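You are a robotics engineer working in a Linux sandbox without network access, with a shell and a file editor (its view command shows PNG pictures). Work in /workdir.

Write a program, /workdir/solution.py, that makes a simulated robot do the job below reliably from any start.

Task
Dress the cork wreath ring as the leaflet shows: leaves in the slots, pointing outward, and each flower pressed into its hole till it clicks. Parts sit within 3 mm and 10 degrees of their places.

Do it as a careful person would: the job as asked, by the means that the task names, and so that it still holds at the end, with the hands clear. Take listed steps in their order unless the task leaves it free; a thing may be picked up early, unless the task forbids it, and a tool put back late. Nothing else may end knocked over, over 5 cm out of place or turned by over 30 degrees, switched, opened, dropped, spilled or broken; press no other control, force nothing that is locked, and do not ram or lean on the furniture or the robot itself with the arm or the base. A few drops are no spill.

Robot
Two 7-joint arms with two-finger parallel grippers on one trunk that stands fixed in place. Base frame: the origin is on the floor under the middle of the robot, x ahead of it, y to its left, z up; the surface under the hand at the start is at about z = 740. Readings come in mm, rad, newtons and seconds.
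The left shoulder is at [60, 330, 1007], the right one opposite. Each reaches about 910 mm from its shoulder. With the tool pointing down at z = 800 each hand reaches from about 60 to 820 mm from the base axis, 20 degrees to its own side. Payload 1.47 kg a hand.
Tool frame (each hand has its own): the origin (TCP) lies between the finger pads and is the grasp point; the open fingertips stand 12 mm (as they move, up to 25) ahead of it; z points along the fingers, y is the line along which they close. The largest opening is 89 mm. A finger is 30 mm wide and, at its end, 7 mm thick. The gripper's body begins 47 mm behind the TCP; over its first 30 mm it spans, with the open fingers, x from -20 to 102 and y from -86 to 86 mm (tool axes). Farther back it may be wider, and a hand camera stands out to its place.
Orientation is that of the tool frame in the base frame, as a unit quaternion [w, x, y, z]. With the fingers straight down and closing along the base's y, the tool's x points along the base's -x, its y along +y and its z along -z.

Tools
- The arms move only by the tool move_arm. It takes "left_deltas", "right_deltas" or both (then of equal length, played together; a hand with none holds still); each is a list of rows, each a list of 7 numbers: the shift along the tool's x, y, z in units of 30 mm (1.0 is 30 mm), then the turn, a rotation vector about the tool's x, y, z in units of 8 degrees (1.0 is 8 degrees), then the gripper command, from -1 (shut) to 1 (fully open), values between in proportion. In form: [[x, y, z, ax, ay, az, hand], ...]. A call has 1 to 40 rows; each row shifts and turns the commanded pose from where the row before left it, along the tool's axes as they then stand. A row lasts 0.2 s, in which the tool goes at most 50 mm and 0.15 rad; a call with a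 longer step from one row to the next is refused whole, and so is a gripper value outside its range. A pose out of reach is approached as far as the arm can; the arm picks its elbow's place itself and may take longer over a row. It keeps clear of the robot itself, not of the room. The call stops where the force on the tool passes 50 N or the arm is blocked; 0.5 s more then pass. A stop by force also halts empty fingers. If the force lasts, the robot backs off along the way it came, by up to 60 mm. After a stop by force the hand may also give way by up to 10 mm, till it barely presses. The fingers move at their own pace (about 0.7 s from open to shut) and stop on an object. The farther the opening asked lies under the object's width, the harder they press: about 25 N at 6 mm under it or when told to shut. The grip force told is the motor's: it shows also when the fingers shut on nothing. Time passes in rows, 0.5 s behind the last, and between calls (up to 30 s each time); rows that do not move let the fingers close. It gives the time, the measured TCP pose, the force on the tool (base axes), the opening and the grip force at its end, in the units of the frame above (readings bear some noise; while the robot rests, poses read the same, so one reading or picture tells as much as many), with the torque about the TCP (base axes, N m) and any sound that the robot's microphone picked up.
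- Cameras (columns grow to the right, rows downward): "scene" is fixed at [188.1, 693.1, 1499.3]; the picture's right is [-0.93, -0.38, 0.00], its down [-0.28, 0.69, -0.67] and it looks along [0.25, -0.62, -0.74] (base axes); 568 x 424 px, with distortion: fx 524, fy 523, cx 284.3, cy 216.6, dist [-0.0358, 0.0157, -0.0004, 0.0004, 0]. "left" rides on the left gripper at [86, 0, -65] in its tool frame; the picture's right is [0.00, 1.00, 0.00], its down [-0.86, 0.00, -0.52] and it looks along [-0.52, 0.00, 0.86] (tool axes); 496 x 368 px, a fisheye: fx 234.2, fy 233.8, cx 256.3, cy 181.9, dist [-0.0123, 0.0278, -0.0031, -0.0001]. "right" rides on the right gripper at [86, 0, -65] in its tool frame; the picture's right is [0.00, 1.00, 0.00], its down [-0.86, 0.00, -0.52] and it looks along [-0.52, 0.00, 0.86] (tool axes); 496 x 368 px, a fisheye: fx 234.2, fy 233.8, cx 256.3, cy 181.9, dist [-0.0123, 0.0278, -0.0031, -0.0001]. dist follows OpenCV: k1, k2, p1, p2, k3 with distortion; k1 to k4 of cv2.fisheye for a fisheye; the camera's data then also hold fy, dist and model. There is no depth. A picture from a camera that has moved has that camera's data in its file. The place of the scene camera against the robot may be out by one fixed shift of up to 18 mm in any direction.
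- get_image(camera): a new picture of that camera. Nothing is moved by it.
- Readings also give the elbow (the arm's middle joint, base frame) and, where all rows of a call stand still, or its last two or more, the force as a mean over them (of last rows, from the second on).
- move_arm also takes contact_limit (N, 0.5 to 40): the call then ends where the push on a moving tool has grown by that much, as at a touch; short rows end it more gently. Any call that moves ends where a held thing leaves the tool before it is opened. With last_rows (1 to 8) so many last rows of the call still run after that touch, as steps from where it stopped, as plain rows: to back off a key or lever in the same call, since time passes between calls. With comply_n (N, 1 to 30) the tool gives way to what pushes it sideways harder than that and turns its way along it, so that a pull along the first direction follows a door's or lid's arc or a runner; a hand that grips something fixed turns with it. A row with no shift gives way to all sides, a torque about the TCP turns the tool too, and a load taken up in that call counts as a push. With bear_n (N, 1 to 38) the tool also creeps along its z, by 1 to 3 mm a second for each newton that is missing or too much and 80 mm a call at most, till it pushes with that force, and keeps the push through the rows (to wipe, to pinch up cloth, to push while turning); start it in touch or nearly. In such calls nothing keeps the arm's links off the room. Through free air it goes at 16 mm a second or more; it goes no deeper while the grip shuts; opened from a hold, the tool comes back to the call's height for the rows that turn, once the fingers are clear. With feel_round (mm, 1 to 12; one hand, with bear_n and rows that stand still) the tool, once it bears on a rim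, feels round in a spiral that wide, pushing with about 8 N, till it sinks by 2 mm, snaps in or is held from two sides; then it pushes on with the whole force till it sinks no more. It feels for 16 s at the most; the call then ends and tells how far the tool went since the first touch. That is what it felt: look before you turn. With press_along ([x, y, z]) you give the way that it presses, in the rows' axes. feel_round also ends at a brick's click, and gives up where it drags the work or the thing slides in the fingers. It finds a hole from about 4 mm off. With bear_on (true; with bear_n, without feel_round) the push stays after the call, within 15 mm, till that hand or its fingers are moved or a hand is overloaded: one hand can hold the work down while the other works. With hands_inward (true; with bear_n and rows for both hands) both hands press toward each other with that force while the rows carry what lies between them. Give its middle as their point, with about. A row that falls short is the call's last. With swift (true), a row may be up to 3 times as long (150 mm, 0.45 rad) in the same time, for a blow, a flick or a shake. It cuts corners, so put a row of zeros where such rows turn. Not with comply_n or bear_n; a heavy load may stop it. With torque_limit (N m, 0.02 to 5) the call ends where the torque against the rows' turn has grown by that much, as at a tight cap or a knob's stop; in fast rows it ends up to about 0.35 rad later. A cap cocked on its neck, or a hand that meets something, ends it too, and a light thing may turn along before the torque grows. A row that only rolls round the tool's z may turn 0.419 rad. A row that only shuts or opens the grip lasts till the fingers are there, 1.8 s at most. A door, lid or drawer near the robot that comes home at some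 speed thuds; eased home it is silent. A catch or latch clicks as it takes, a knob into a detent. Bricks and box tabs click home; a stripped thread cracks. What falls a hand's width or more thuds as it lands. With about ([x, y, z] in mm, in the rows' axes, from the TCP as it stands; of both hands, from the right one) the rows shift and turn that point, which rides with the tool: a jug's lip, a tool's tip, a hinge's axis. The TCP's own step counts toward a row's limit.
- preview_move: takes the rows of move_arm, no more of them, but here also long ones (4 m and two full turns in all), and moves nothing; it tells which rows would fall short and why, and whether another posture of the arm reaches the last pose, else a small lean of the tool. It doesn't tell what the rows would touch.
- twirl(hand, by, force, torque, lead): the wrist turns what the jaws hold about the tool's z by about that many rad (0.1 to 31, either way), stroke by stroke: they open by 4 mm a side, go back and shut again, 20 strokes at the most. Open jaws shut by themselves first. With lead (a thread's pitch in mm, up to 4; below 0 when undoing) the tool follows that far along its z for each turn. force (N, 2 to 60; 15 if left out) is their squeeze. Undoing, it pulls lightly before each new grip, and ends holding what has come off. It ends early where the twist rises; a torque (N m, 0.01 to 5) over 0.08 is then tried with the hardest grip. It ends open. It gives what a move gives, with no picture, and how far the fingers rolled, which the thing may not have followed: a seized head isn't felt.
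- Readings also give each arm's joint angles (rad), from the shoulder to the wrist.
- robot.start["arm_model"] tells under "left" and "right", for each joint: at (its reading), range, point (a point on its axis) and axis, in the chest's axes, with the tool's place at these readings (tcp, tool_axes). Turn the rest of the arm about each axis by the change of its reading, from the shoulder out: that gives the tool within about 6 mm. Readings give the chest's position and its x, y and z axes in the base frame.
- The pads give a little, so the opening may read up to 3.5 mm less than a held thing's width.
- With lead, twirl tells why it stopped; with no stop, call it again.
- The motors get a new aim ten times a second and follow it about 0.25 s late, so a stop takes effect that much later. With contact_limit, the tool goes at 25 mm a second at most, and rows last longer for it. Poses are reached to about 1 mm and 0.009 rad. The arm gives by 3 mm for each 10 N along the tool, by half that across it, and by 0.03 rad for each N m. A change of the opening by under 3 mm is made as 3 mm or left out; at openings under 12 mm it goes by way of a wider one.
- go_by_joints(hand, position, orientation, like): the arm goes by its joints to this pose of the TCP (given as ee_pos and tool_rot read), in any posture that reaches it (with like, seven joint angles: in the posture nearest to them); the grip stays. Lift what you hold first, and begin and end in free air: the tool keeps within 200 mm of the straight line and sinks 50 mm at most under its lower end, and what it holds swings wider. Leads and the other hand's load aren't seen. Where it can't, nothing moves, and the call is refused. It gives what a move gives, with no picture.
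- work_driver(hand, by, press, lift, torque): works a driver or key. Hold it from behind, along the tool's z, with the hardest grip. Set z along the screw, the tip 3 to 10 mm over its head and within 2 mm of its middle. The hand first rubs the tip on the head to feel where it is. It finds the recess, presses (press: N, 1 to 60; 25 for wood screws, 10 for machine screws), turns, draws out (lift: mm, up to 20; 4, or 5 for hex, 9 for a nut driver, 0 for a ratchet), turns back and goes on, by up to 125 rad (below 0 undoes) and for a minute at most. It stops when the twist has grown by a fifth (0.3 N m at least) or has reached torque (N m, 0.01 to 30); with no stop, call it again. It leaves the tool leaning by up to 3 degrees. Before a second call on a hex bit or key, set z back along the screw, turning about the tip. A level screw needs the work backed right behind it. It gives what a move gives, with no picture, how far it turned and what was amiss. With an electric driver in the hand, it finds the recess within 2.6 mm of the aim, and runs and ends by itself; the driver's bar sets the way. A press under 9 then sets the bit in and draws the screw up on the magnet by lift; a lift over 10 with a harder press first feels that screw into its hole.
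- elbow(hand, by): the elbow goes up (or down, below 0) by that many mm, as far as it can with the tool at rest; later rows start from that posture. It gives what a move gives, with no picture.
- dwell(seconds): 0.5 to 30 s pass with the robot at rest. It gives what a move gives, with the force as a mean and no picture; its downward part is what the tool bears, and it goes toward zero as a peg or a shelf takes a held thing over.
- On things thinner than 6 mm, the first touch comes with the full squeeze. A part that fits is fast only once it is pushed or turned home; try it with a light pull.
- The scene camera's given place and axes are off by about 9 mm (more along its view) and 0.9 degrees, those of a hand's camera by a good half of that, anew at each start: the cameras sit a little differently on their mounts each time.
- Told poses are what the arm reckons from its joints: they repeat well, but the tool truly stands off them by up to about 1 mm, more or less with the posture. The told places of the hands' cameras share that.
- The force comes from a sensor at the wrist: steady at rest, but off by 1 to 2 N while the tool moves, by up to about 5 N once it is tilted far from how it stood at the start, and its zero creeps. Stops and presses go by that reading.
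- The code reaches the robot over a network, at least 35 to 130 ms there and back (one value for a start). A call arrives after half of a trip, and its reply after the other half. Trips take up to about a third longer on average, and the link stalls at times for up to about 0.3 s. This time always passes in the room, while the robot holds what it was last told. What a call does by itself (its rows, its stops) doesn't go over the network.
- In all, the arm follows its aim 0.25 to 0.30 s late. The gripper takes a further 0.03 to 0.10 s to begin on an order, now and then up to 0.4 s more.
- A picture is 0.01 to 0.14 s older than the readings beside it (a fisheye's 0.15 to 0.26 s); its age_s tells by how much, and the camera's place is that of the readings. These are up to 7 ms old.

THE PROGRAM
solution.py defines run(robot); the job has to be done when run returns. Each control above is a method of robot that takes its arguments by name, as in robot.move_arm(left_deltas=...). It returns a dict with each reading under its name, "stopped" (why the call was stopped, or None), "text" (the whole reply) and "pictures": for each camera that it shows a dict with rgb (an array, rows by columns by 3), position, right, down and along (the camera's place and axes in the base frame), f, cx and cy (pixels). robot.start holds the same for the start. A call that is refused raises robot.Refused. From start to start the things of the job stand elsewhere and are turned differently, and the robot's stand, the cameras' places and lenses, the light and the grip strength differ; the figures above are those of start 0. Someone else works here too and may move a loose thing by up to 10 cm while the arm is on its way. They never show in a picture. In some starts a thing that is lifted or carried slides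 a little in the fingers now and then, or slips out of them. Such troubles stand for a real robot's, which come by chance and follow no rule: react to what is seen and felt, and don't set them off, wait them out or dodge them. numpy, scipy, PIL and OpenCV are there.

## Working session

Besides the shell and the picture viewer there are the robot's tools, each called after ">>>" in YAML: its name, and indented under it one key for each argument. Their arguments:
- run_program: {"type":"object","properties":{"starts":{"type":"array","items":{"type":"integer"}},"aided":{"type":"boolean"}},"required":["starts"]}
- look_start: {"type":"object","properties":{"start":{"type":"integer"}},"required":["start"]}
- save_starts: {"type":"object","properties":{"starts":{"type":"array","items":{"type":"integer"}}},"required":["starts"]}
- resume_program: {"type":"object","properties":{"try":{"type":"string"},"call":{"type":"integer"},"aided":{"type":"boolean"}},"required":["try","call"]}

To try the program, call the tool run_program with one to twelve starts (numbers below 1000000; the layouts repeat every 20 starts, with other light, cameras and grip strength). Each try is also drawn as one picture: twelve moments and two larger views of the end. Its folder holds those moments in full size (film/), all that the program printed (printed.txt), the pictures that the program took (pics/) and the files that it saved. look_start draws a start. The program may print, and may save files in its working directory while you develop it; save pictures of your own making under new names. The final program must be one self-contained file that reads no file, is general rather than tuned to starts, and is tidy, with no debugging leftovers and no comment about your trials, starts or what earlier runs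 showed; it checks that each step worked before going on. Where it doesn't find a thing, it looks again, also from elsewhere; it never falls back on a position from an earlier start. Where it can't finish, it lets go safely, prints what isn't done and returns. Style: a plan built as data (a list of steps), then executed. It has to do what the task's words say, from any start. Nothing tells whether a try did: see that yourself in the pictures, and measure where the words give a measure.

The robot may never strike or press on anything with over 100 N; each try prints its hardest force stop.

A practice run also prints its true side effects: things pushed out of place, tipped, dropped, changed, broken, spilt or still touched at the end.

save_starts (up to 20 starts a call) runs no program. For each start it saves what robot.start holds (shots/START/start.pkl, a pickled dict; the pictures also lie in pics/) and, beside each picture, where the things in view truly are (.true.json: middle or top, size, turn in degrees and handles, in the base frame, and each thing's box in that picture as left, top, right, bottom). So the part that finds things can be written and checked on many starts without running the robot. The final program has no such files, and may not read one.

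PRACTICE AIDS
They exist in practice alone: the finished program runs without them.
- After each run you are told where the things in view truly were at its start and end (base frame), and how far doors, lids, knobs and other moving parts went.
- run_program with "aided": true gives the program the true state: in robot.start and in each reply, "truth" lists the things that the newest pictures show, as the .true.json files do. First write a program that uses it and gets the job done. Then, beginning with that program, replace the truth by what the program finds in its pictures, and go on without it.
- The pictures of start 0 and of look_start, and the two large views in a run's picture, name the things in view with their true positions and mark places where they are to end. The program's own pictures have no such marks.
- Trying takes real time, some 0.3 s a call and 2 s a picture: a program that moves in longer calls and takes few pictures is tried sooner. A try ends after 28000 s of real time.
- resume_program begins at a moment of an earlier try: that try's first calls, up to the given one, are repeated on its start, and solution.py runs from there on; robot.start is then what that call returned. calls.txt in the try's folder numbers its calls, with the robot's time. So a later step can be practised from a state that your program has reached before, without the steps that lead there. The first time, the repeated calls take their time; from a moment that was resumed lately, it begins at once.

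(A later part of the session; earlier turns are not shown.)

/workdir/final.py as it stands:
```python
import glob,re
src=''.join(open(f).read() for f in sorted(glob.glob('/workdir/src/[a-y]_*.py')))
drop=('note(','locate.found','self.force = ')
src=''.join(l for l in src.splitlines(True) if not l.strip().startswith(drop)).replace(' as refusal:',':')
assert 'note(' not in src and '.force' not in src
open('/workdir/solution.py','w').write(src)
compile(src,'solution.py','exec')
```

```bash
cd /workdir; python3 final.py; wc -l solution.py; awk 'length>120' solution.py | wc -l; sed -n 1,520p solution.py
```

```text
1573 solution.py
0
"""Dress the cork wreath: leaves into its slots, then roses, poppies and dahlias into its holes.

Lengths are in mm and angles in degrees; a pose is a 4 x 4 matrix in the base frame.
"""
import re
from collections import namedtuple
from dataclasses import dataclass
from functools import lru_cache
from itertools import chain, cycle, product

import cv2
import numpy as np
from numpy.linalg import inv, norm
from scipy.optimize import least_squares
from scipy.spatial.transform import Rotation

# ---------------------------------------------------------------- the things

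TABLE, BOARD_TOP, RING_TOP = 740.0, 758.0, 764.0
BOARD_HALVES = ((124.0, 111.5), (111.0, 111.0))
RING_INNER, RING_OUTER, HOLE_RADIUS, SLOT_RADIUS = 67.0, 128.0, 96.3, 114.4

# Places on the ring: radius, and angle anticlockwise from the bow.
PLACES = {f'slot {k + 1}': (SLOT_RADIUS, 54 + 36 * k) for k in range(8)}
PLACES.update({f'hole {k}': (HOLE_RADIUS, 36 * k) for k in range(1, 10)})

# The leaflet: its steps in order, and where each kind of part goes.
LEAFLET = (('leaf', [f'slot {k}' for k in range(1, 9)]),
           ('rose', ['hole 1', 'hole 5', 'hole 9']),
           ('poppy', ['hole 2', 'hole 4', 'hole 7']),
           ('dahlia', ['hole 3', 'hole 6', 'hole 8']))


class Trouble(Exception):
    """A step did not work out."""


# ---------------------------------------------------------------- geometry

def shift(x=0.0, y=0.0, z=0.0):
    pose = np.eye(4)
    pose[:3, 3] = x, y, z
    return pose


def turn(x=0.0, y=0.0, z=0.0):
    """The pose that turns by a rotation vector."""
    pose = np.eye(4)
    pose[:3, :3] = cv2.Rodrigues(np.radians([x, y, z]))[0]
    return pose


def nudge(six):
    return shift(*six[:3]) @ turn(*six[3:6])


def rotation_vector(pose):
    return np.degrees(Rotation.from_matrix(pose[:3, :3]).as_rotvec())


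def place(pose, points):
    return np.asarray(points, float) @ pose[:3, :3].T + pose[:3, 3]


def heading(vector):
    return np.degrees(np.arctan2(vector[1], vector[0]))


def tilt(pose):
    return np.degrees(np.arccos(np.clip(pose[2, 2], -1, 1)))


def wrap(angle):
    return (angle + 180) % 360 - 180


def compass(angles):
    angles = np.radians(angles)
    return np.stack([np.cos(angles), np.sin(angles)], -1)


def tool_pose(point, yaw, pitch=0.0):
    """Fingers down, the camera facing yaw; a positive pitch raises the camera."""
    return shift(*point) @ turn(z=yaw) @ turn(y=180 + pitch)


def tool_angles(pose):
    """A tool's turn, split into a lean (about x and y) and the yaw that its camera faces before that."""
    axis = np.cross((0, 0, -1), pose[:3, 2])
    lean = axis * (180 - tilt(pose)) / (norm(axis) + 1e-12)
    return np.array([*lean[:2], heading(-(turn(*-lean) @ pose)[:, 0])])


def box(xs, ys, zs, step=1000.0):
    """A lattice of points that fills a box."""
    axes = [np.linspace(a, b, 2 + int(abs(b - a) / step)) for a, b in (xs, ys, zs)]
    return np.array(list(product(*axes)))


def lathe(*profile):
    """Points on a body of revolution, from (radius, height) pairs."""
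    circle = compass(np.arange(0, 360, 20))
    return np.vstack([np.c_[r * circle, np.full(len(circle), z)] for r, z in profile])


def blade(*sections):
    """Points on a stretch of blade, from (x, half width, height) triples."""
    return np.array([p for x, w, z in sections for p in ((x, 0, z - w / 10), (x, w, z), (x, -w, z))])


# A part's origin lies where it meets the ring, z up; a leaf points along its x.
# pieces: convex pieces of its outline; size: its radius round its middle; peg: the tip that
# goes into the ring; hold: the point that the fingers take; width: their opening then.
Shape = namedtuple('Shape', 'pieces middle size peg hold width')


def flower(*head):
    stalk = [lathe((5.5, 0), (9, 6)), lathe((1, -14), (2, -12.5), (2, 0))]
    return Shape([lathe(*head)] + stalk, (0, 0, 21), 24, (0, 0, -14), (0, 0, 23), 44)


SHAPES = {
    'leaf': Shape([lathe((6.9, -0.6), (6.9, 10.8), (4, 14.7)), box((0, 13.5), (-3, 3), (-0.6, 3.4)),
                   blade((6, 4, 4.1), (13, 10, 6.7), (21, 13.5, 8.6), (29, 14.4, 9.6)),
                   blade((29, 14.4, 9.6), (38, 13.3, 9.5), (48, 8.9, 7.6), (57.6, 0.5, 3.8))],
                  (25, 0, 8), 34, (0, 0, -13), (0, 0, 8), 14),
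    'rose': flower((10, 6.8), (16.3, 8.6), (20.1, 12.4), (22.2, 17.8), (23.6, 29.8), (14.6, 34)),
    'poppy': flower((11, 7), (17.2, 8.7), (21.2, 14), (22.8, 23), (24, 32), (20, 35)),
    'dahlia': flower((10, 6.6), (21.1, 10.2), (22, 20.4), (19.4, 26.9), (13.9, 33.7), (7.6, 37.5)),
}


def fingertip(opening):
    """How far the fingertips stand ahead of the TCP."""
    return np.interp(opening, (0, 13, 30, 46, 55, 70, 89), (24.6, 25.5, 25.1, 23.6, 22.3, 19, 12.7))


def finger_pieces(opening, step=1000.0):
    tip, half = fingertip(opening), opening / 2
    one = [box((-15.5, 15.5), (half, half + 7), (tip - 10, tip), step),
           box((-15.5, 15.5), (half, half + 13.5), (tip - 41, tip - 10), step),
           np.vstack([box((-15, 15), (half - 2, half + 21), (tip - 52, tip - 38), 2 * step),
                      box((-15, 15), (half + 10, half + 52), (-60, tip - 67), 2 * step)])]
    return one + [piece * (1, -1, 1) for piece in one]


HAND_BODY = np.vstack([box((-27, 27), (-55, 55), (-90, -47), 14), box((-58, -30), (-17, 17), (-122, -80), 14),
                       box((60, 112), (-15, 15), (-100, -50), 14), box((-50, 50), (-55, 55), (-300, -130), 40)])


# ---------------------------------------------------------------- pictures

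PLAIN, HIDDEN = 0, 9
LABELS = {'leaf': 1, 'rose': 2, 'poppy': 3, 'dahlia': 4, 'bow': 5}
CELL = 2.5
GRID = np.stack(np.meshgrid(np.arange(150, 950, CELL), np.arange(-800, 800, CELL), indexing='ij'), -1)


def disc(radius):
    size = 2 * max(1, int(round(radius))) + 1
    return cv2.getStructuringElement(cv2.MORPH_ELLIPSE, (size, size))


def grow(mask, radius):
    return cv2.dilate(mask.astype(np.uint8), disc(radius)) > 0


def shrink(mask, radius):
    return ~grow(~mask, radius)


def blur(image, sigma):
    return cv2.GaussianBlur(image.astype(np.float32), (0, 0), sigma)


def wood_colour(rgb):
    pixels = rgb[:320:4, ::4].reshape(-1, 3).astype(np.float32)
    r, g, b = pixels.T
    woody = (r > 0.95 * g) & (g > 1.1 * b) & (b > 0.25 * r) & (g > 20)
    return np.median(pixels[woody] if woody.any() else pixels, 0) + 1e-3


class View:
    """A hand camera's picture. Colours are scaled so that wood is a grey of about 1."""

    def __init__(self, picture, tool, opening, lens):
        axes = np.array([picture['right'], picture['down'], picture['along']], float).T
        u, _, vt = np.linalg.svd(axes)
        self.told = shift(*picture['position'])
        self.told[:3, :3] = u @ vt
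        self.told_focal = np.array([picture['f'], picture['fy']])
        self.centre = np.array([picture['cx'], picture['cy']])
        self.bend = np.r_[picture['dist'][3::-1], 1]
        self.rgb, self.tool, self.opening = picture['rgb'], tool, opening
        self.wood = wood_colour(self.rgb)
        self.adjust(lens)
        self.labels = self.classify()

    def adjust(self, lens):
        """Apply a calibration: shift, turn and relative change of focal length."""
        self.pose = self.told @ nudge(lens)
        self.eye, self.focal = self.pose[:3, 3], self.told_focal * (1 + lens[6])

    def pixels(self, points):
        local = (np.asarray(points, float) - self.eye) @ self.pose[:3, :3]
        across = np.hypot(local[..., 0], local[..., 1]) + 1e-9
        angle = np.arctan2(across, local[..., 2])
        scale = angle * np.polyval(self.bend, angle ** 2) / across
        return local[..., :2] * scale[..., None] * self.focal + self.centre

    def rays(self, pixels):
        flat = (np.asarray(pixels, float) - self.centre) / self.focal
        angle = radius = norm(flat, axis=-1) + 1e-9
        for _ in range(6):
            angle = radius / np.polyval(self.bend, angle ** 2)
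        local = np.concatenate([flat * (np.sin(angle) / radius)[..., None], np.cos(angle)[..., None]], -1)
        return local @ self.pose[:3, :3].T

    def on_level(self, pixels, z):
        rays = self.rays(pixels)
        return self.eye + rays * ((z - self.eye[2]) / rays[..., 2:])

    def colours(self):
        return self.rgb.astype(np.float32) / self.wood

    def classify(self):
        r, g, b = cv2.split(blur(self.colours(), 0.6))
        labels = np.full(r.shape, PLAIN, np.uint8)
        bluish = (b >= 1.25 * r) & (g < 0.55 * b - 0.04)
        labels[(b < 0.5 * g - 0.06) & (g > 0.5 * r)] = LABELS['poppy']
        labels[(g > 1.35 * r + 0.03) & (g > 1.35 * b + 0.03)] = LABELS['leaf']
        labels[(b < 1.25 * r) & (b > g) & (g < 0.45 * r - 0.03)] = LABELS['rose']
        labels[bluish & (g < 0.8 * r)] = LABELS['dahlia']
        labels[bluish & (g > 1.2 * r)] = LABELS['bow']
        hidden = self.draw(self.tool, finger_pieces(self.opening))
        rows, columns = np.indices(hidden.shape)
        hidden |= (rows >= 328) | (np.hypot(columns - self.centre[0], rows - self.centre[1]) > 1.06 * self.focal[0])
        labels[grow(hidden, 1)] = HIDDEN
        return labels

    def draw(self, pose, pieces):
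        """The pixels that convex pieces cover."""
        mask = np.zeros(self.rgb.shape[:2], np.uint8)
        for piece in pieces:
            corners = np.round(8 * self.pixels(place(pose, piece))).astype(np.int32)
            cv2.fillConvexPoly(mask, cv2.convexHull(corners), 1, shift=3)
        return mask > 0

    def labels_at(self, points):
        return np.pad(self.labels, 1, constant_values=HIDDEN)[tuple(
            np.clip(np.round(self.pixels(points)[:, ::-1]).astype(int) + 1, 0, np.add(self.labels.shape, 1)).T)]

    def ignore(self, pose, pieces):
        self.labels[grow(self.draw(pose, pieces), 2)] = HIDDEN

    def from_above(self, image, z, grid=GRID):
        """The image laid onto a level, and which of the grid's cells the camera sees."""
        at = self.pixels(np.dstack([grid, np.full(grid.shape[:2], z)])).astype(np.float32)
        seen = cv2.remap((self.labels != HIDDEN).astype(np.float32), at, None, cv2.INTER_LINEAR) > 0.99
        return cv2.remap(image.astype(np.float32), at, None, cv2.INTER_LINEAR), seen


def trust(view):
    """How much a view counts in each cell: the nearer, the more."""
    return (1 + (norm(GRID - view.eye[:2], axis=-1) / 400) ** 2) ** -3


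def share(views, select, z):
    """For each cell of a level, the share of the views in which it shows what select picks."""
    hits, looks = np.zeros((2,) + GRID.shape[:2], np.float32)
    for view in views:
        image, seen = view.from_above(select(view), z)
        hits += image * seen * trust(view)
        looks += seen * trust(view)
    return hits / np.maximum(looks, 0.05)


def cell(points):
    index = np.round((np.asarray(points)[..., :2] - GRID[0, 0]) / CELL).astype(int)
    return np.clip(index[..., 0], 0, GRID.shape[0] - 1), np.clip(index[..., 1], 0, GRID.shape[1] - 1)


def peaks(score, least, spacing, most=12):
    """The places where a score map is highest, best first."""
    score, found = score.copy(), []
    while len(found) < most and score.max() > least:
        found.append(GRID[np.unravel_index(score.argmax(), score.shape)])
        score[norm(GRID - found[-1], axis=-1) < spacing] = 0
    return found


# ---------------------------------------------------------------- ring and boards

def edge_field(views, z):
    """Unit vectors that point from dark to bright wherever a level shows an edge."""
    total, looks = np.zeros(GRID.shape, np.float32), np.zeros(GRID.shape[:2], np.float32)
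    for view in views:
        light, seen = view.from_above(np.log(view.colours()[..., 0] + 0.1), z)
        slope = np.dstack(np.gradient(blur(light, 0.8)))
        weight = shrink(seen, 2) * trust(view)
        total += slope / (norm(slope, axis=-1, keepdims=True) + 0.02) * weight[..., None]
        looks += weight
    return total / np.maximum(looks, 0.05)[..., None]


def match_outline(field, points, inward):
    """For each cell, how well a bright thing with this outline fits there (1 at best)."""
    half = int(np.abs(points).max() / CELL) + 2
    kernel = np.zeros((2 * half + 1, 2 * half + 1, 2), np.float32)
    np.add.at(kernel, tuple(np.round(points / CELL).astype(int).T + half), inward / len(points))
    return sum(cv2.filter2D(field[..., k], -1, kernel[..., k], borderType=cv2.BORDER_CONSTANT) for k in (0, 1))


Board = namedtuple('Board', 'pose half')


def find_boards(views):
    """The two boards that the parts come on, as far as they are to be seen."""
    field, steps, boards = edge_field(views, BOARD_TOP), np.linspace(-1, 1, 60), []
    for half, side in zip(BOARD_HALVES, (1, -1)):
        sides = [((s, t, 0), (-s, 0, 0)) for s in (-1, 1) for t in steps]
        sides += [((t, s, 0), (0, -s, 0)) for s in (-1, 1) for t in steps]
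        points, inward = np.array(sides).transpose(1, 0, 2)
        best, best_yaw = np.zeros((2,) + GRID.shape[:2])
        for yaw in np.arange(-30, 31, 1.5):
            score = match_outline(field, *(place(turn(z=yaw), p)[:, :2] for p in (points * (*half, 0), inward)))
            best_yaw[score > best] = yaw
            best = np.maximum(best, score)
        for at in peaks(best * (side * GRID[..., 1] > 0), 0.3, 0, 1):
            boards.append(Board(shift(*at, BOARD_TOP) @ turn(z=best_yaw[cell(at)]), half))
    return boards


def find_ring(views):
    """The ring's rough pose, x toward the bow, or None."""
    out = compass(np.arange(0, 360, 2))
    score = match_outline(edge_field(views, RING_TOP), np.vstack([RING_INNER * out, RING_OUTER * out]),
                          np.vstack([out, -out]))
    blue = share(views, lambda view: view.labels == LABELS['bow'], RING_TOP + 5)
    for centre in peaks(score, 0.3, 100, 2):
        offsets = GRID - centre
        weights = blue * (abs(norm(offsets, axis=-1) - HOLE_RADIUS) < 28)
        along = np.array([weights[norm(offsets - HOLE_RADIUS * way, axis=-1) < 35].sum() for way in out[::5]])
        if along.max() * CELL ** 2 > 60:
            weights = weights * (norm(offsets - HOLE_RADIUS * out[::5][along.argmax()], axis=-1) < 45)
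            return shift(*centre, RING_TOP) @ turn(z=heading(np.tensordot(weights, offsets, 2)))
    return None


def seat(ring, name):
    """The pose of a part that sits in its place."""
    radius, angle = PLACES[name]
    return ring @ turn(z=angle) @ shift(radius)


MARKS = np.array([seat(np.eye(4), name)[:3, 3] for name in PLACES])


def dark_marks(view, ring):
    """The middles of the open holes and slots on and near the ring."""
    span = np.arange(-150, 150, 0.5)
    grid = ring[:2, 3] + np.stack(np.meshgrid(span, span, indexing='ij'), -1)
    light, seen = view.from_above(view.colours()[..., 0], RING_TOP, grid)
    yellow = view.labels == LABELS['poppy']
    speck = yellow & (blur(yellow, 10) < 0.25)  # cork in deep shade has a poppy's hue
    plain = view.from_above(shrink((view.labels != PLAIN) & ~speck, 1), RING_TOP, grid)[0] < 0.5
    light = blur(light, 1.0)
    cork = blur(cv2.morphologyEx(blur(light, 1.5), cv2.MORPH_CLOSE, disc(11)), 2)
    dark = 1 - light / (cork + 1e-3)
    count, blobs, stats, _ = cv2.connectedComponentsWithStats(((dark > 0.42) & (cork > 0.25)).astype(np.uint8))
    found = []
    for k, (left, top, wide, high, area) in enumerate(stats[1:], 1):
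        if 16 < area < 330 and max(wide, high) < 32 and min(left, top) > 4:
            patch = np.s_[top - 4:top + high + 4, left - 4:left + wide + 4]
            blob = grow(blobs[patch] == k, 2)
            weights = np.clip(dark[patch] - 0.3, 0, 0.35) * blob
            if dark[patch][blob].max() > 0.55 and (seen[patch] & plain[patch])[grow(blob, 2)].all():
                found.append([*np.tensordot(weights, grid[patch], 2) / weights.sum(), RING_TOP])
    return np.reshape(found, (-1, 3))


def match_marks(marks, ring, gate):
    """Refine the ring's pose on its marks. Gives the pose and {index of place: its mark}."""
    pairs = {}
    for reach in (gate, gate / 2, gate / 3) if len(marks) else ():
        gaps = norm(place(ring, MARKS)[:, None] - marks, axis=-1)
        pairs = {k: marks[row.argmin()] for k, row in enumerate(gaps) if row.min() < reach}
        if not pairs:
            break

        def misfit(move):
            errors = place(ring @ shift(*move[:2]) @ turn(z=move[2]), MARKS[list(pairs)]) - list(pairs.values())
            return np.r_[errors[:, :2].ravel(), 0.02 * move[:2], 0.1 * move[2]]

        move = least_squares(misfit, np.zeros(3), loss='soft_l1', f_scale=0.5).x
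        ring = ring @ shift(*move[:2]) @ turn(z=move[2])
    return ring, pairs


def match_leaves(view, ring, names):
    """Refine the ring's pose on the leaves that sit in the named slots."""
    if len(names) < 3:
        return ring
    blades = np.vstack([place(seat(np.eye(4), name), box((16, 44), (-7, 7), (9, 9), 7)) for name in names])
    green = blur(view.labels == LABELS['leaf'], 2.5)
    poses = [ring @ shift(x, y) @ turn(z=yaw) for x, y, yaw in box((-4, 4), (-4, 4), (-15, 15), 1.01)]
    at = view.pixels([place(pose, blades) for pose in poses]).astype(np.float32)
    return poses[cv2.remap(green, at, None, cv2.INTER_LINEAR).sum(1).argmax()]


def calibrate(sightings, ring):
    """Fit a camera's mount and the ring's pose to (view, indices of places, pixels) triples."""
    spread = np.array([5, 5, 8, 0.7, 0.7, 0.7, 0.01])

    def misfit(x):
        marks, errors = place(ring @ shift(*x[7:9]) @ turn(z=x[9]), MARKS), [0.3 * x[:7] / spread]
        for view, indices, pixels in sightings:
            view.adjust(x[:7])
            errors.append((view.pixels(marks[indices]) - pixels).ravel())
        return np.concatenate(errors)

    x = least_squares(misfit, np.zeros(10), loss='soft_l1', f_scale=0.5, x_scale=np.r_[spread, 5, 5, 2]).x
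    return x[:7], ring @ shift(*x[7:9]) @ turn(z=x[9]), np.median(abs(misfit(x)[7:]))


# ---------------------------------------------------------------- leaves and flowers

WAYS = compass(np.arange(0, 360, 6))
Part = namedtuple('Part', 'kind pose quality')


def crossings(field, valid):
    """Sub-pixel (column, row) points where a field changes its sign."""
    found = []
    for step in ((0, 1), (1, 0)):
        here, there = np.s_[:field.shape[0] - step[0], :field.shape[1] - step[1]], np.s_[step[0]:, step[1]:]
        change = (field[here] * field[there] < 0) & valid[here] & valid[there]
        fraction = field[here][change] / (field[here] - field[there])[change]
        found.append(np.argwhere(change) + fraction[:, None] * step)
    return np.vstack(found)[:, ::-1]


def local_colour(colours, mask):
    return blur(colours * mask[..., None], 1.5) / (blur(mask, 1.5)[..., None] + 1e-6)


class Outline:
    """What one picture shows of a part, drawn on the plane through it that faces the camera."""

    def __init__(self, view, kind, middle):
        self.eye, self.depth = view.eye, norm(middle - view.eye)
        ahead = (middle - view.eye) / self.depth
        right = np.cross(view.pose[:3, 1], ahead)
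        right /= norm(right)
        self.axes = np.c_[right, np.cross(ahead, right), ahead]
        scale, reach = view.focal[0] / self.depth, SHAPES[kind].size + 16
        spot, half = view.pixels(middle).round().astype(int), int(1.2 * reach * scale)
        corner = np.clip(spot - half, 0, np.array(view.labels.shape[::-1]) - 8)
        far = np.maximum(spot + half, corner + 8)
        window = np.s_[corner[1]:far[1], corner[0]:far[0]]
        colours, labels = view.colours()[window], view.labels[window]

        own = labels == LABELS[kind]
        if kind == 'poppy':  # its cup is brown in the shade, and black in the middle
            r, g, b = cv2.split(blur(colours, 0.6))
            brown = (b < 0.12 * r - 0.01) & (g > 0.22 * r) & (g < 0.55 * r)
            own = grow(shrink(own, 1), 1) | brown & grow(shrink(own | brown, 2), 3)
            own |= shrink(grow(own, 15 * scale), 15 * scale) & (b < 0.4)
        own = shrink(grow(own | (labels == LABELS['leaf']), 1), 1) & (labels != HIDDEN)
        other = grow(grow(shrink((labels != PLAIN) & ~own, 1), 1), 1) & ~own
        wood = ~own & ~other

        core, ground = shrink(own, 1), shrink(wood, 1)
        inner, outer = local_colour(colours, core + 0.02 * own), local_colour(colours, ground)
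        blend = ((colours - outer) * (inner - outer)).sum(-1) / (((inner - outer) ** 2).sum(-1) + 1e-6)
        blend = np.where(core, 1, np.where(shrink(wood, 2), 0, blend))
        edge = self.flatten(view.eye + view.rays(crossings(blend - 0.5, grow(ground, 3) & ~grow(other, 1)) + corner))
        edge = edge[norm(edge, axis=1) < reach]
        self.edge = edge[::1 + len(edge) // 110] @ WAYS.T

        every = max(1, int(round(1.4 * scale)))
        rows, columns = np.mgrid[:own.shape[0]:every, :own.shape[1]:every]
        spots = self.flatten(view.eye + view.rays(np.dstack([columns, rows]) + corner))
        near = norm(spots, axis=-1) < reach
        stalk = shrink(labels == LABELS['leaf'], 1) & (kind != 'leaf')
        self.own, self.wood, self.stalk = (spots[mask[rows, columns] & near] for mask in (own, wood, stalk))

    def flatten(self, points):
        local = (points - self.eye) @ self.axes
        return self.depth * local[..., :2] / local[..., 2:]

    def distance(self, pose, pieces, spots):
        """How far spots, given by their reach along WAYS, lie outside the posed pieces (below 0: inside)."""
        starts = np.cumsum([0] + [len(piece) for piece in pieces[:-1]])
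        bounds = np.maximum.reduceat(self.flatten(place(pose, np.vstack(pieces))) @ WAYS.T, starts)
        return (spots - bounds[:, None]).max(2).min(0)

    def overlap(self, pose, pieces):
        """Counts: the part's spots that are covered, those missed nearby, and spots covered by the wrong piece."""
        outside, green = self.distance(pose, pieces, self.own @ WAYS.T), self.stalk @ WAYS.T
        petals_on_green = (self.distance(pose, pieces[:1], green) < -1) & (self.distance(pose, pieces[1:], green) > 1)
        return np.array([(outside < 0.5).sum(), ((outside > 0.5) & (outside < 8)).sum(),
                         (self.distance(pose, pieces, self.wood @ WAYS.T) < -0.5).sum() + 2 * petals_on_green.sum()])


def edge_errors(kind, pose, outlines, soft):
    """The edges' distances from a posed part, damped beyond soft."""
    errors = np.concatenate([o.distance(pose, SHAPES[kind].pieces, o.edge) for o in outlines])
    return np.sign(errors) * soft * np.sqrt(np.log1p((errors / soft) ** 2))


def fit_pose(kind, pose, outlines, spread):
    """Move a part's pose onto its outlines; the smaller a spread, the stiffer that axis of the part."""
    to_middle = shift(*SHAPES[kind].middle)
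    before, after, x = pose @ to_middle, inv(to_middle), np.zeros(6)
    for soft in (2.0, 0.8):
        x = least_squares(lambda x: np.r_[edge_errors(kind, before @ nudge(x) @ after, outlines, soft), x / spread],
                          x, method='lm', x_scale=[1, 1, 1, 3, 3, 3], ftol=2e-3, max_nfev=80).x
    return before @ nudge(x) @ after
```

```bash
cd /workdir; sed -n 520,1050p solution.py
```

```text
def quality(kind, pose, outlines):
    """How well a pose explains the outlines, from 0 to 1."""
    covered, missed, wrong = sum(o.overlap(pose, SHAPES[kind].pieces) for o in outlines)
    return covered / (covered + missed + wrong + 1.0)


def triangulate(outlines):
    """The point behind the middles of the blobs."""
    matrix, vector = np.zeros((3, 3)), np.zeros(3)
    for o in outlines:
        centre = np.zeros(2)
        for reach in (32, 28, 28):
            near = o.own[norm(o.own - centre, axis=1) < reach]
            centre = near.mean(0) if len(near) else centre
        ray = o.axes @ np.r_[centre, o.depth]
        across = np.eye(3) - np.outer(ray, ray) / (ray @ ray)
        matrix += across + 1e-3 * np.eye(3)
        vector += across @ o.eye + 1e-3 * (o.eye + o.depth * o.axes[:, 2])
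    return np.linalg.solve(matrix, vector)


# The ways in which a part can rest: its turn, how stiff that is, its origin's heights over the table,
# and how much better than the others it has to fit.
Rest = namedtuple('Rest', 'turn spread heights doubt', defaults=[0.0])
LEAF_RESTS = [Rest(turn(y=9), (1, 30, 90), (13, 14, 18, 24, 31, 37)),
              Rest(turn(y=8) @ turn(x=180), (1, 30, 90), (16, 22, 28, 34, 40)),
              Rest(turn(x=72), (5, 5, 90), (11, 14, 22, 30, 36)),
              Rest(turn(x=-72), (5, 5, 90), (11, 14, 22, 30, 36))]
FLOWER_RESTS = [Rest(turn(), (0.2, 0.2, 0.2), (14, 18, 24, 28, 32)),
                Rest(turn(y=54), (60, 0.5, 0.2), (10, 28, 34)),
                Rest(turn(y=88), (60, 0.5, 0.2), (22, 40, 46), 0.01),
                Rest(turn(y=180), (0.2, 0.2, 0.2), (36, 54, 60), 0.04)]


def locate(kind, views, middle):
    """The part of this kind that the views show near a point, or None."""
    for _ in range(2):
        outlines = [o for o in (Outline(view, kind, middle) for view in views) if len(o.edge) > 12]
        if len(outlines) < 2:
            return None
        middle = triangulate(outlines)
    found = []
    for rest in LEAF_RESTS if kind == 'leaf' else FLOWER_RESTS:
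        yaws = range(0, 360, 20) if max(rest.spread) > 1 else [0]
        guesses = [shift(*middle) @ turn(z=yaw) @ rest.turn @ inv(shift(*SHAPES[kind].middle)) for yaw in yaws]
        costs = np.array([norm(edge_errors(kind, pose, outlines, 3.0)) for pose in guesses])
        dips = [k for k in costs.argsort() if costs[k] <= min(costs[k - 1], costs[(k + 1) % len(costs)])]
        for k in dips[:2]:
            pose = fit_pose(kind, guesses[k], outlines, np.r_[50, 50, 50, rest.spread])
            afloat = min(abs(pose[2, 3] - TABLE - height) for height in rest.heights)
            found.append(Part(kind, pose, quality(kind, pose, outlines) - 0.006 * max(0, afloat - 2) - rest.doubt))
    found.sort(key=lambda part: -part.quality)
    return found[0]


# By how much a held flower seems farther off than it is, as its petals do not fill its shape evenly.
SEEMS_FARTHER = {'rose': -3.0, 'poppy': 2.0, 'dahlia': 8.0}


def dark_rim(kind):
    """The dark outline that a hand's camera sees next to a held part's peg: its centre, points, normals."""
    if kind == 'leaf':
        normals = np.c_[-compass([-60, -48, -36, -25, 25, 36, 48, 60]), np.zeros(8)]
        return np.array([-6.9, 0, 0]), 6.9 * normals, 1.1 * normals
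    normals = compass([-90, -90, -90, -50, -20, 20, 50, 90, 90, 90]) @ [[-0.64, 0, -0.77], [0, 1, 0]]
    points = 2 * normals + np.outer([3, 1.5, 0, 0, 0, 0, 0, 0, 1.5, 3], (0, 0, 1)) + (0, 0, -12)
    return np.array([0, 0, -12.0]), points, 0.8 * normals


def measure_held(view, kind, pose):
    """Correct the pose of a part that is held about upright, by where its peg and its outline show."""
    colours = blur(view.colours(), 0.5)

    def sample(points):
        return cv2.remap(colours, view.pixels(points).astype(np.float32), None, cv2.INTER_LINEAR)

    anchor, points, normals = dark_rim(kind)
    along, across = (12, 2) if kind == 'leaf' else (20, 7)
    shifts = np.stack(np.meshgrid(np.arange(-along, along, 0.15), np.arange(-across, across, 0.15), [0.0]), -1)
    shifts = place(turn(z=heading(pose[:, 0])), shifts.reshape(-1, 1, 3))
    outside, inside = (sample(place(pose, points + side * normals) + shifts) for side in (1, -1))
    step = outside[..., 0] - inside[..., 0]
    score = np.sort(step / (outside[..., 0] + inside[..., 0] + 0.05), 1)[:, :-2].mean(1)
    if kind != 'leaf':
        score *= inside[..., 1].mean(1) > 1.15 * inside[..., 0].mean(1)
    if score.max() < 0.2:
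        return None
    near = norm(shifts - shifts[score.argmax()], axis=-1)[:, 0] < 1.5
    slide = shifts[(step.mean(1) * near).argmax(), 0]
    pose = shift(*slide) @ pose

    outlines = [Outline(view, kind, place(pose, SHAPES[kind].middle))]

    def agreement(poses, within=1.0):
        return np.array([np.exp(-(edge_errors(kind, pose, outlines, 100) / within) ** 2 / 2).sum() for pose in poses])

    def ranged(pose):
        """A flower that has slid may also have come nearer or gone farther; its size shows that roughly."""
        ray, ways = place(pose, anchor) - view.eye, np.arange(-30, 37, 1.5)
        ray /= norm(ray)
        way = ways[agreement([shift(*way * ray) @ pose for way in ways], 1.5).argmax()] - SEEMS_FARTHER[kind]
        return shift(*way * ray) @ pose if norm(slide) > 4 and abs(way) > 6 else pose

    def leaned(pose):
        leans = np.arange(-25, 26)
        poses = [pose @ shift(*anchor) @ turn(y=lean) @ shift(*-anchor) for lean in leans]
        return poses[np.argmax((agreement(poses) + 3) / (1 + (leans / 20) ** 2))]

    def turned(pose):
        """A leaf can turn on its bud; its dark midrib and its edges show how far."""
        poses = [pose @ turn(z=yaw) for yaw in np.arange(-32, 32.1, 0.5)]
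        rib = np.c_[np.arange(14, 48), np.zeros(34), np.full(34, 8.5)]
        red, green, _ = np.moveaxis([sample(np.array([place(pose, rib + (0, y, 0)) for pose in poses]))
                                     for y in (0, 1.3, -1.3)], -1, 0)
        beside = green[1:].min(0) * (green > 1.3 * red).all(0)
        lit = beside > 0.6 * np.percentile(beside, 97)
        darker = (np.clip((beside - green[0]) / (green[0] + 0.1), 0, 0.3) * lit).sum(1) / (lit.sum(1) + 6)
        return poses[np.argmax(darker + 0.001 * agreement(poses))]

    return leaned(turned(pose) if kind == 'leaf' else ranged(pose))


# ---------------------------------------------------------------- an arm

LOOK_HEIGHT, CARRY_HEIGHT, PARK_HEIGHT, ALOFT = 870.0, 895.0, 1000.0, 1270.0


class Arm:
    def __init__(self, robot, side):
        self.robot, self.side, self.sign = robot, side, 1 if side == 'left' else -1
        start, chest = robot.start, shift(*robot.start['chest position'])
        chest[:3, :3], self.model = np.transpose(start['chest axes']), start['arm_model'][side]
        self.chest, self.shoulder = chest, place(chest, self.model['point'][0])
        self.lens, self.clicked, self.ground = np.zeros(7), False, Ground(np.full(GRID.shape[:2], TABLE))
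        self.read(start)
        self.asked = self.opening
        self.load = None  # the kind of part that it holds, and that part's pose in the hand

    def read(self, reply, aim=None):
        """Take in a reply. The aim is the commanded pose, from which the next rows start."""
        self.pose = shift(*reply[f'{self.side}_ee_pos'])
        self.pose[:3, :3] = Rotation.from_quat(np.roll(reply[f'{self.side}_tool_rot'], -1)).as_matrix()
        self.opening, self.joints = reply[f'{self.side}_opening'], reply[f'{self.side}_joint angles']
        self.clicked |= bool(re.search('heard.*(snap|click)', reply['text']))
        self.stopped = reply.get('stopped')
        self.aim = self.pose if self.stopped or aim is None else aim

    # -- where it gets to

    def forward(self, joints):
        """The hand's pose at these joint angles."""
        pose, model, hand = self.chest, self.model, shift(*self.model['tcp'])
        for point, axis, change in zip(np.array(model['point']), model['axis'], np.subtract(joints, model['at'])):
            pose = pose @ shift(*point) @ turn(*np.degrees(change) * np.array(axis)) @ shift(*-point)
        hand[:3, :3] = np.transpose(model['tool_axes'])
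        return pose @ hand

    def posture(self, goal):
        """The joint angles for a pose with the elbow straight up, where it stays off the wall."""
        def misfit(joints):
            error = inv(goal) @ self.forward(joints)
            return np.r_[error[:3, 3], 4 * rotation_vector(error), 300 * joints[2]]

        guess = [-self.sign * self.bearing(goal[:3, 3]), 0, 0, 115, 0, 70, self.sign * (self.twist(goal) - 180)]
        joints = least_squares(misfit, np.radians(guess), method='lm', ftol=1e-3, xtol=1e-3).x
        return np.clip(np.radians(wrap(np.degrees(joints))), *np.transpose(self.model['range']) * 0.97)

    def bearing(self, point):
        return heading(np.asarray(point)[:2] - self.shoulder[:2])

    def twist(self, pose):
        """The hand's yaw against the arm. The wrist's last joint ends at 0 and at 360."""
        return (tool_angles(pose)[2] - self.bearing(pose[:3, 3])) % 360

    def stretch(self, pose):
        """How far the wrist is from the shoulder."""
        shoulder = (self.shoulder - pose[:3, 3]) @ pose[:3, :3]
        return np.hypot(np.hypot(*shoulder[:2]) - 76, shoulder[2] + 247)

    def reaches(self, pose):
        """Whether a pose is within the arm's stretch, and clear of the columns under both shoulders."""
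        hand = place(pose, ((0, 0, 0), (100, 0, -75), (0, 0, -200)))[:, :2]
        own, other = (norm(hand - self.shoulder[:2] * (1, side), axis=1).min() for side in (1, -1))
        return 185 < self.stretch(pose) < 634 and own > 130 and other > 160

    def works_at(self, pose):
        return self.reaches(pose) and self.reaches(shift(z=CARRY_HEIGHT - pose[2, 3]) @ pose)

    def clears(self, poses):
        return all(self.ground.cost(place(pose, hand_points(89))) is not None for pose in poses)

    def strain(self, pose):
        stretch = self.stretch(pose)
        return abs(self.twist(pose) - 180) / 200 + max(0, 250 - stretch, stretch - 590) / 30

    def hovering(self, point, twist, pitch=0.0):
        """A pose with the TCP at a point, or as near to it as the arm reaches with ease."""
        point = np.array(point, float)
        way = np.r_[compass(self.bearing(point)), 0] * (1 if norm((point - self.shoulder)[:2]) > 400 else -1)
        poses = (tool_pose(point - back * way, self.bearing(point) + twist, pitch) for back in range(0, 900, 10))
        return next(pose for pose in poses if self.reaches(pose) and self.stretch(pose) > 230)

    def viewpoints(self, point):
        """Three free poses from which the camera sees a point from different sides, or None."""
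        now, bearing = 180 + self.sign * np.degrees(self.joints[6]), self.bearing(point)
        twists = sorted(range(60, 301, 30), key=lambda twist: abs(twist - now))
        triangle = np.array([(60, 100, 0), (-30, 0, 0), (60, -100, 0)])
        ways, leans = (bearing, 0, -50 * self.sign), (0, 14, -14, 28, -28)
        for spacing, way, lean, twist in product((1.0, 0.7, 0.4), ways, leans, twists):
            centre = shift(*point[:2] + 1.8 * lean * compass(way), LOOK_HEIGHT) @ turn(z=bearing + twist)
            leaning = turn(*lean * compass(way + 90)) @ tool_pose((0, 0, 0), bearing + twist)
            poses = [shift(*at) @ leaning for at in place(centre, spacing * triangle)]
            if all(self.reaches(pose) and self.ground.cost(place(pose, hand_points(89))) == 0 for pose in poses):
                return poses
        return None

    # -- moving

    def way(self, start, goal, step):
        """The poses after start on a straight line to goal, turning the way round that the wrist allows."""
        first, last = tool_angles(start), tool_angles(goal)
        wrist = self.bearing(start[:3, 3]) + 180 + self.sign * np.degrees(self.joints[6])
        first[2] = wrist + wrap(first[2] - wrist)
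        last[2] = first[2] + wrap(last[2] - first[2])
        if abs(last[2] - first[2]) > 30 or norm((goal - start)[:2, 3]) > 100:
            last[2] = self.bearing(goal[:3, 3]) + self.twist(goal)
        swing = norm((last - first)[:2]) + abs(last - first)[2]
        count = int(np.ceil(max(norm(goal[:3, 3] - start[:3, 3]) / step, swing / 8.3, 1)))
        shares = np.linspace(0, 1, count + 1)[1:, None]
        return [shift(*point) @ turn(x, y) @ tool_pose((0, 0, 0), yaw) for point, (x, y, yaw) in
                zip(start[:3, 3] + shares * (goal - start)[:3, 3], first + shares * (last - first))]

    def follow(self, poses, **options):
        """Pass through the poses, a row each, unless the robot stops."""
        for k in range(0, len(poses), 40):
            path, hand = [self.aim] + poses[k:k + 40], min(1, self.asked / 44.5 - 1)
            steps = [inv(here) @ there for here, there in zip(path, path[1:])]
            rows = np.array([[*(step[:3, 3] / 30), *(rotation_vector(step) / 8), hand] for step in steps])
            self.read(self.robot.move_arm(**{f'{self.side}_deltas': rows.tolist()}, **options), path[-1])
            if self.stopped:
                return
        # The arm stands a little off its aim at random, so one reading corrects the aim only in part.
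        error = inv(self.aim) @ self.pose
        weight = 0.35 if norm(error[:3, 3]) < 1.3 else 1.0
        self.aim = self.aim @ nudge(weight * np.r_[error[:3, 3], rotation_vector(error)])

    def expect_free(self):
        if self.stopped:
            raise Trouble(f'the {self.side} arm did not get through: {self.stopped}')

    def move(self, goal, step=45.0):
        """Go straight through free air and come to rest."""
        self.follow(self.way(self.aim, goal, step) + [goal] * 2)
        self.expect_free()
        if norm(self.pose[:3, 3] - goal[:3, 3]) > 12:
            raise Trouble(f'the {self.side} arm fell short')

    def feel(self, goal, limit, step):
        """Go slowly toward goal till the push grows by limit. Tells whether it did."""
        self.follow(self.way(self.aim, goal, step) + [goal] * 2, contact_limit=limit)
        return bool(self.stopped)

    def lift(self, by, step=20.0):
        self.move(shift(z=by) @ self.aim, step)

    def rise(self, height):
        if self.aim[2, 3] < height - 5:
            self.lift(height - self.aim[2, 3], 40)

    def glide(self, goal):
        """Go straight for a long way, setting the elbow up again every so often, since it drifts toward the wall."""
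        path = self.way(self.aim, goal, 30)
        for k in range(0, len(path), 5):
            self.follow(self.way(self.aim, path[k], 33) + path[k + 1:k + 5])
            self.expect_free()
            if abs(self.posture(self.aim) - self.joints).max() > 1.2 or not self.swing(self.aim):
                self.read(self.robot.elbow(hand=self.side, by=200), self.aim)
                self.expect_free()

    def arc(self, goal):
        """Where the hand passes when it goes to goal by the joints."""
        return [self.forward(joints) for joints in np.linspace(self.joints, self.posture(goal), 11)[1:-1]]

    def swing(self, goal):
        """Go by the joints. Tells whether there was a way."""
        orientation = np.roll(Rotation.from_matrix(goal[:3, :3]).as_quat(), 1).tolist()
        try:
            reply = self.robot.go_by_joints(hand=self.side, position=goal[:3, 3].tolist(), orientation=orientation,
                                            like=self.posture(goal).tolist())
        except self.robot.Refused:
            return False
        self.read(reply, goal)
        self.expect_free()
        return True

    def travel(self, goal):
        """Go up, across and down. A part is carried slowly, so that it does not fly far if it slips."""
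        if norm(goal[:2, 3] - self.aim[:2, 3]) > 30 or norm(rotation_vector(inv(self.aim) @ goal)) > 20:
            height = CARRY_HEIGHT if self.load else LOOK_HEIGHT
            self.rise(height)
            over = shift(z=max(0, height - goal[2, 3])) @ goal
            line, arc, stations = self.way(self.aim, over, 35), self.arc(over), [over]
            slowly = self.load and self.clears(line) and all(map(self.reaches, line))
            if not slowly and not self.clears(arc):
                halfway = arc[len(arc) // 2]
                inner = self.shoulder[:2] + 0.7 * (halfway[:2, 3] - self.shoulder[:2])
                stations.insert(0, self.hovering((*inner, over[2, 3] + 20), self.twist(halfway)))
            for station in stations:
                if slowly or not self.swing(station):
                    self.glide(station)
        self.move(goal)

    def lower(self, goal):
        """Feel the way down to a pose."""
        if self.feel(goal, 4, 4) and self.pose[2, 3] - goal[2, 3] > 3:
            raise Trouble(f'the {self.side} hand met something on the way down')

    def park(self, beside):
        """Wait well to the side of this y."""
        self.travel(self.hovering((340, self.sign * max(340, self.sign * beside + 450), PARK_HEIGHT), 180))

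    def make_way(self, point):
        """Go up high if the other arm is to work at a point near this hand."""
        if self.sign * (self.pose[1, 3] - point[1]) < 330 and self.pose[2, 3] < ALOFT - 50:
            self.travel(self.hovering((340, self.sign * 400, ALOFT), 180))

    # -- fingers and camera

    def set_fingers(self, opening):
        self.asked = max(opening, 0)
        self.follow([self.aim])

    def grips(self):
        return self.load is not None and self.opening > self.asked + 1.5

    def holds(self, width):
        return max(width - 3.5, 0.4 * width) < self.opening < width + 3.5

    def look(self):
        return View(self.robot.get_image(camera=self.side)['pictures'][self.side], self.pose, self.opening, self.lens)

    def look_from(self, pose):
        self.travel(pose)
        return self.look()


# ---------------------------------------------------------------- what stands on the table

def blueness(view):
    r, g, b = cv2.split(blur(view.colours(), 1.5))
    return np.clip(np.log((b + 0.03) / (np.sqrt(r * g) + 0.03)), -1, 1)


def tall_things(views, ring):
    """A height map of the table with the cloths, the leaflet that leans back, and the wall."""
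    tint, (ahead, aside) = share(views, blueness, TABLE + 10), np.moveaxis(GRID - ring[:2, 3], -1, 0)
    cloth = grow(shrink((tint > 0.5) & (ahead > -120) | (tint < -0.25) & (aside > 400), 14), 17)
    paper = grow(shrink((tint > 0.22) & (ahead > RING_OUTER) & (abs(aside) < 400), 3), 3)
    leaflet = np.maximum.accumulate(shrink(grow(paper, 16), 16))
    behind = elbow_room(grow(shrink(leaflet, 20), 22))
    wall = ((tint > 0.08)[abs(ahead[:, 0]) < 150].mean(0) > 0.75) & (aside[0] < -550)
    wall = grow(np.maximum.accumulate(wall[::-1])[None, ::-1], 12)
    return TABLE + np.maximum(np.maximum(60 * cloth, 3 * behind), 600 * wall)


def spot_parts(views, kind):
    """The rough places of the parts of a kind."""
    level, radius = (762, 9) if kind == 'leaf' else (774, 17)
    seen = share(views, lambda view: shrink(grow(view.labels == LABELS[kind], 3), 3), level)
    kernel = disc(radius / CELL).astype(np.float32)
    solid = cv2.filter2D(seen, -1, kernel / kernel.sum())
    crowded = cv2.blur(seen, (45, 45)) > 0.6
    return [np.r_[at, level] for at in peaks(solid * ~crowded + 0.1 * blur(seen, 4), 0.42, 40, 16)]


def on_board(board, margin=0.0):
    local = (GRID - board.pose[:2, 3]) @ board.pose[:2, :2]
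    return (abs(local) < np.array(board.half) + margin).all(-1)


def near(point, radius):
    return norm(GRID - point[:2], axis=-1) < radius


def elbow_room(free):
    """For each cell, how far it is to the nearest one that is not free."""
    return CELL * cv2.distanceTransform(free.astype(np.uint8), cv2.DIST_L2, 5)


class Ground:
    """Heights to keep the hand above, once with a narrow margin and once with a wide one."""

    def __init__(self, heights):
        self.narrow, self.wide = (cv2.dilate(heights.astype(np.float32), disc(cells)) for cells in (1, 3))

    def cost(self, points):
        """None if one of the points would strike, else how near they come to it, from 0 to 1."""
        at = cell(points)
        if (points[:, 2] - self.narrow[at]).min() < 1.2:
            return None
        return float(np.clip(1 - (points[:, 2] - self.wide[at]).min() / 3, 0, 1))


@lru_cache(maxsize=None)
def hand_points(*openings):
    return np.vstack([HAND_BODY] + [piece for opening in openings for piece in finger_pieces(opening, 5)])


# ---------------------------------------------------------------- grasps

# tool: where the hand goes; held: the part's pose in the hand then; opening: before it shuts on width.
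Grasp = namedtuple('Grasp', 'cost tool held opening width')

# The hand against a leaf that it holds by the bud, ready for the ring.
BUD_GRASP = tool_pose(SHAPES['leaf'].hold, 0) @ shift(8, 0, -20)


def levelled(part):
    """The part's pose with its y level, so that level fingers can take it; one for each way they may face."""
    pose, middle = part.pose, SHAPES[part.kind].hold
    if part.kind == 'leaf':
        turns = [turn(z=heading(pose[:, 0])) @ turn(y=-np.degrees(np.arcsin(pose[2, 0])))]
    elif not 10 < tilt(pose) < 170:
        turns = [turn(z=yaw) @ turn(y=tilt(pose)) for yaw in range(0, 360, 15)]
    else:
        turns = [turn(z=heading(pose[:, 2])) @ turn(y=tilt(pose))]
    return [shift(*place(pose, middle)) @ way @ inv(shift(*middle)) for way in turns]


def face_up(leaf):
    return tilt(leaf.pose) < 45 and abs(leaf.pose[2, 1]) < 0.45


def best_grasp(arm, ground, options):
    """The cheapest of the options that the arm reaches without striking anything, or None."""
    best = None
    for option in sorted((o._replace(cost=o.cost + arm.strain(o.tool)) for o in options), key=lambda o: o.cost):
        if best is not None and best.cost <= option.cost:
            break
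        if arm.works_at(option.tool):
            crowding = ground.cost(place(option.tool, hand_points(option.opening, option.width)))
            if crowding is not None and (best is None or option.cost + 3 * crowding < best.cost):
                best = option._replace(cost=option.cost + 3 * crowding)
    return best


def placing_grasps(part):
    """The grasps from which a part can go straight into the ring, its peg in sight of the hand's camera."""
    shape, leaf = SHAPES[part.kind], part.kind == 'leaf'
    if not (face_up(part) if leaf else tilt(part.pose) < 70):
        return
    leans, sideways, depths, openings = ((0, 7, -7, 14, -12), (-8, -4), (20, 22, 24), (28, 22)) if leaf else \
                                        ((-18, -22), (-2, -6, -10), (17, 20, 23, 26), (62, 55))
    for lean, x, z, opening in product(leans, sideways, depths, openings):
        in_part = tool_pose(shape.hold, 0, lean) @ shift(-x, 0, -z)
        if place(in_part, finger_pieces(shape.width)[0])[:, 2].min() > 1.5:
            cost = abs(lean - leans[0]) / 8 + abs(x - sideways[0]) / 8 + abs(z - depths[0]) / 4
            for pose in levelled(part):
                yield Grasp(cost + (opening != openings[0]), pose @ in_part, inv(in_part), opening, shape.width)


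def passing_grasps(leaf):
    """The grasps by a leaf's tab or blade that leave its bud free for the other hand."""
    for yaw, pitch, x, opening in product((0, 180), (0, 10, -10), (0, -6, 6), (20, 14)):
        in_part = turn(z=yaw) @ turn(y=pitch) @ shift(x)
        in_part = shift(z=-2.5 - place(in_part, finger_pieces(3)[0])[:, 2].max()) @ in_part
        if (leaf.pose @ in_part)[2, 2] < -0.7:
            yield Grasp(abs(pitch) / 10 + abs(x) / 6 + (opening < 20), leaf.pose @ in_part, inv(in_part), opening, 3)
    for side, yaw, pitch, opening in product((90, -90), (0, 180), (35, 25, 45), (24, 16)):
        in_part = shift(34, 0, 11) @ turn(x=side) @ turn(y=-pitch) @ turn(z=yaw) @ shift(z=-21)
        if (leaf.pose @ in_part)[2, 2] < -0.55:
            yield Grasp(abs(pitch - 35) / 10 + (opening < 24), leaf.pose @ in_part, inv(in_part), opening, 3)


def carrying_grasps(part):
    """Any grasps by a flower's head or a leaf's bud that serve to lay it down elsewhere."""
    shape, leaf = SHAPES[part.kind], part.kind == 'leaf'
    if leaf and not face_up(part):
        return
    pose = levelled(part)[0]
    yaws, rolls, depths, openings = ((0, 180), [0], (20, 23, 24.5), (28, 20)) if leaf else \
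                                    (range(0, 360, 20), (0, 15, -15), (15, 20, 25), (62, 54))
    # A flower that stands on its head is taken aslant, so that it can be laid on its side.
    pitches = (0, 15, -15, 30) if tilt(pose) < 150 else (-30, 45, 35)
    for yaw, roll, pitch in product(yaws, rolls, pitches):
        hand = tool_pose(place(pose, shape.hold), heading(pose[:, 1]) - 90 + yaw, pitch) @ turn(x=roll)
        askew = abs(hand[:3, 1] @ pose[:3, 2])
        spun = pose if leaf else pose @ turn(z=heading((inv(pose) @ hand)[:, 1]) - 90)  # a flower is round
        sideways = ((8, 4) if yaw else (-8, -4)) if leaf else (0, -8, 8)  # clear of a leaf's blade
        for x, z, opening in product(sideways, depths, openings) if askew < 0.55 else ():
            tool = hand @ shift(-x, 0, -z)
            cost = 12 * askew + (abs(pitch) + abs(roll)) / 15 + abs(x - sideways[0]) / 8 + abs(z - depths[0]) / 5
            yield Grasp(cost + (opening != openings[0]), tool, inv(tool) @ spun, opening, shape.width)


def shoves(part, ground, toward):
    """Where the shut fingertips can start to push a part into free room; held is the push.

    A hand that leans over the part also gets behind one that lies close to the robot.
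    """
    body, peg = place(part.pose, np.vstack(SHAPES[part.kind].pieces)), place(part.pose, SHAPES[part.kind].peg)
    level = body[:, 2].max() - (7 if part.kind == 'leaf' else 20)
    room, top = elbow_room(ground.narrow < min(body[:, 2].min(), peg[2]) + 6), body[body[:, 2] > level, :2]
    for way, lean in product(WAYS[::5], (0, 22)):
        behind = top.mean(0) - (14 + lean / 2 - ((top - top.mean(0)) @ way).min()) * way
        tool = shift(*behind, level) @ turn(*lean * compass(heading(way) + 90))
        tool, push = tool @ tool_pose((0, 0, fingertip(0)), heading(way) - 90), shift(*(35 + lean / 2) * way)
        after = body[:, :2] + 25 * way
        to_the_edge = way[0] < -0.1 and after[:, 0].mean() < toward[0] - 70
        blocked = (room[cell(after)] == 0).mean() > 0.1
        if not (to_the_edge or blocked) and ground.cost(place(push @ tool, hand_points(0))) is not None:
            cost = norm(after.mean(0) - toward) / 30 - min(room[cell(after)].min(), 25) / 4 + lean / 20
            yield Grasp(cost, tool, push, 0, 0)


def ring_facings(kind):
    """How a part may be turned on its place: a flower such that the fingers stand across the ring."""
    return [np.eye(4)] if kind == 'leaf' else [turn(z=100), turn(z=-100)]


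# ---------------------------------------------------------------- the table as it is known

# Where a hand looks from in one survey and in the next: ahead and aside of the ring, twist and pitch.
OUTLOOKS = (((-30, 110, 50, 25), (10, 360, 0, 20), (-30, 400, -130, 20), (10, 170, -110, 20)),
            ((-60, 60, 90, 20), (-40, 300, 120, 20), (30, 420, -50, 20), (-20, 200, -90, 20), (20, 30, -120, 20)))


@dataclass(eq=False)
class Loose:
```

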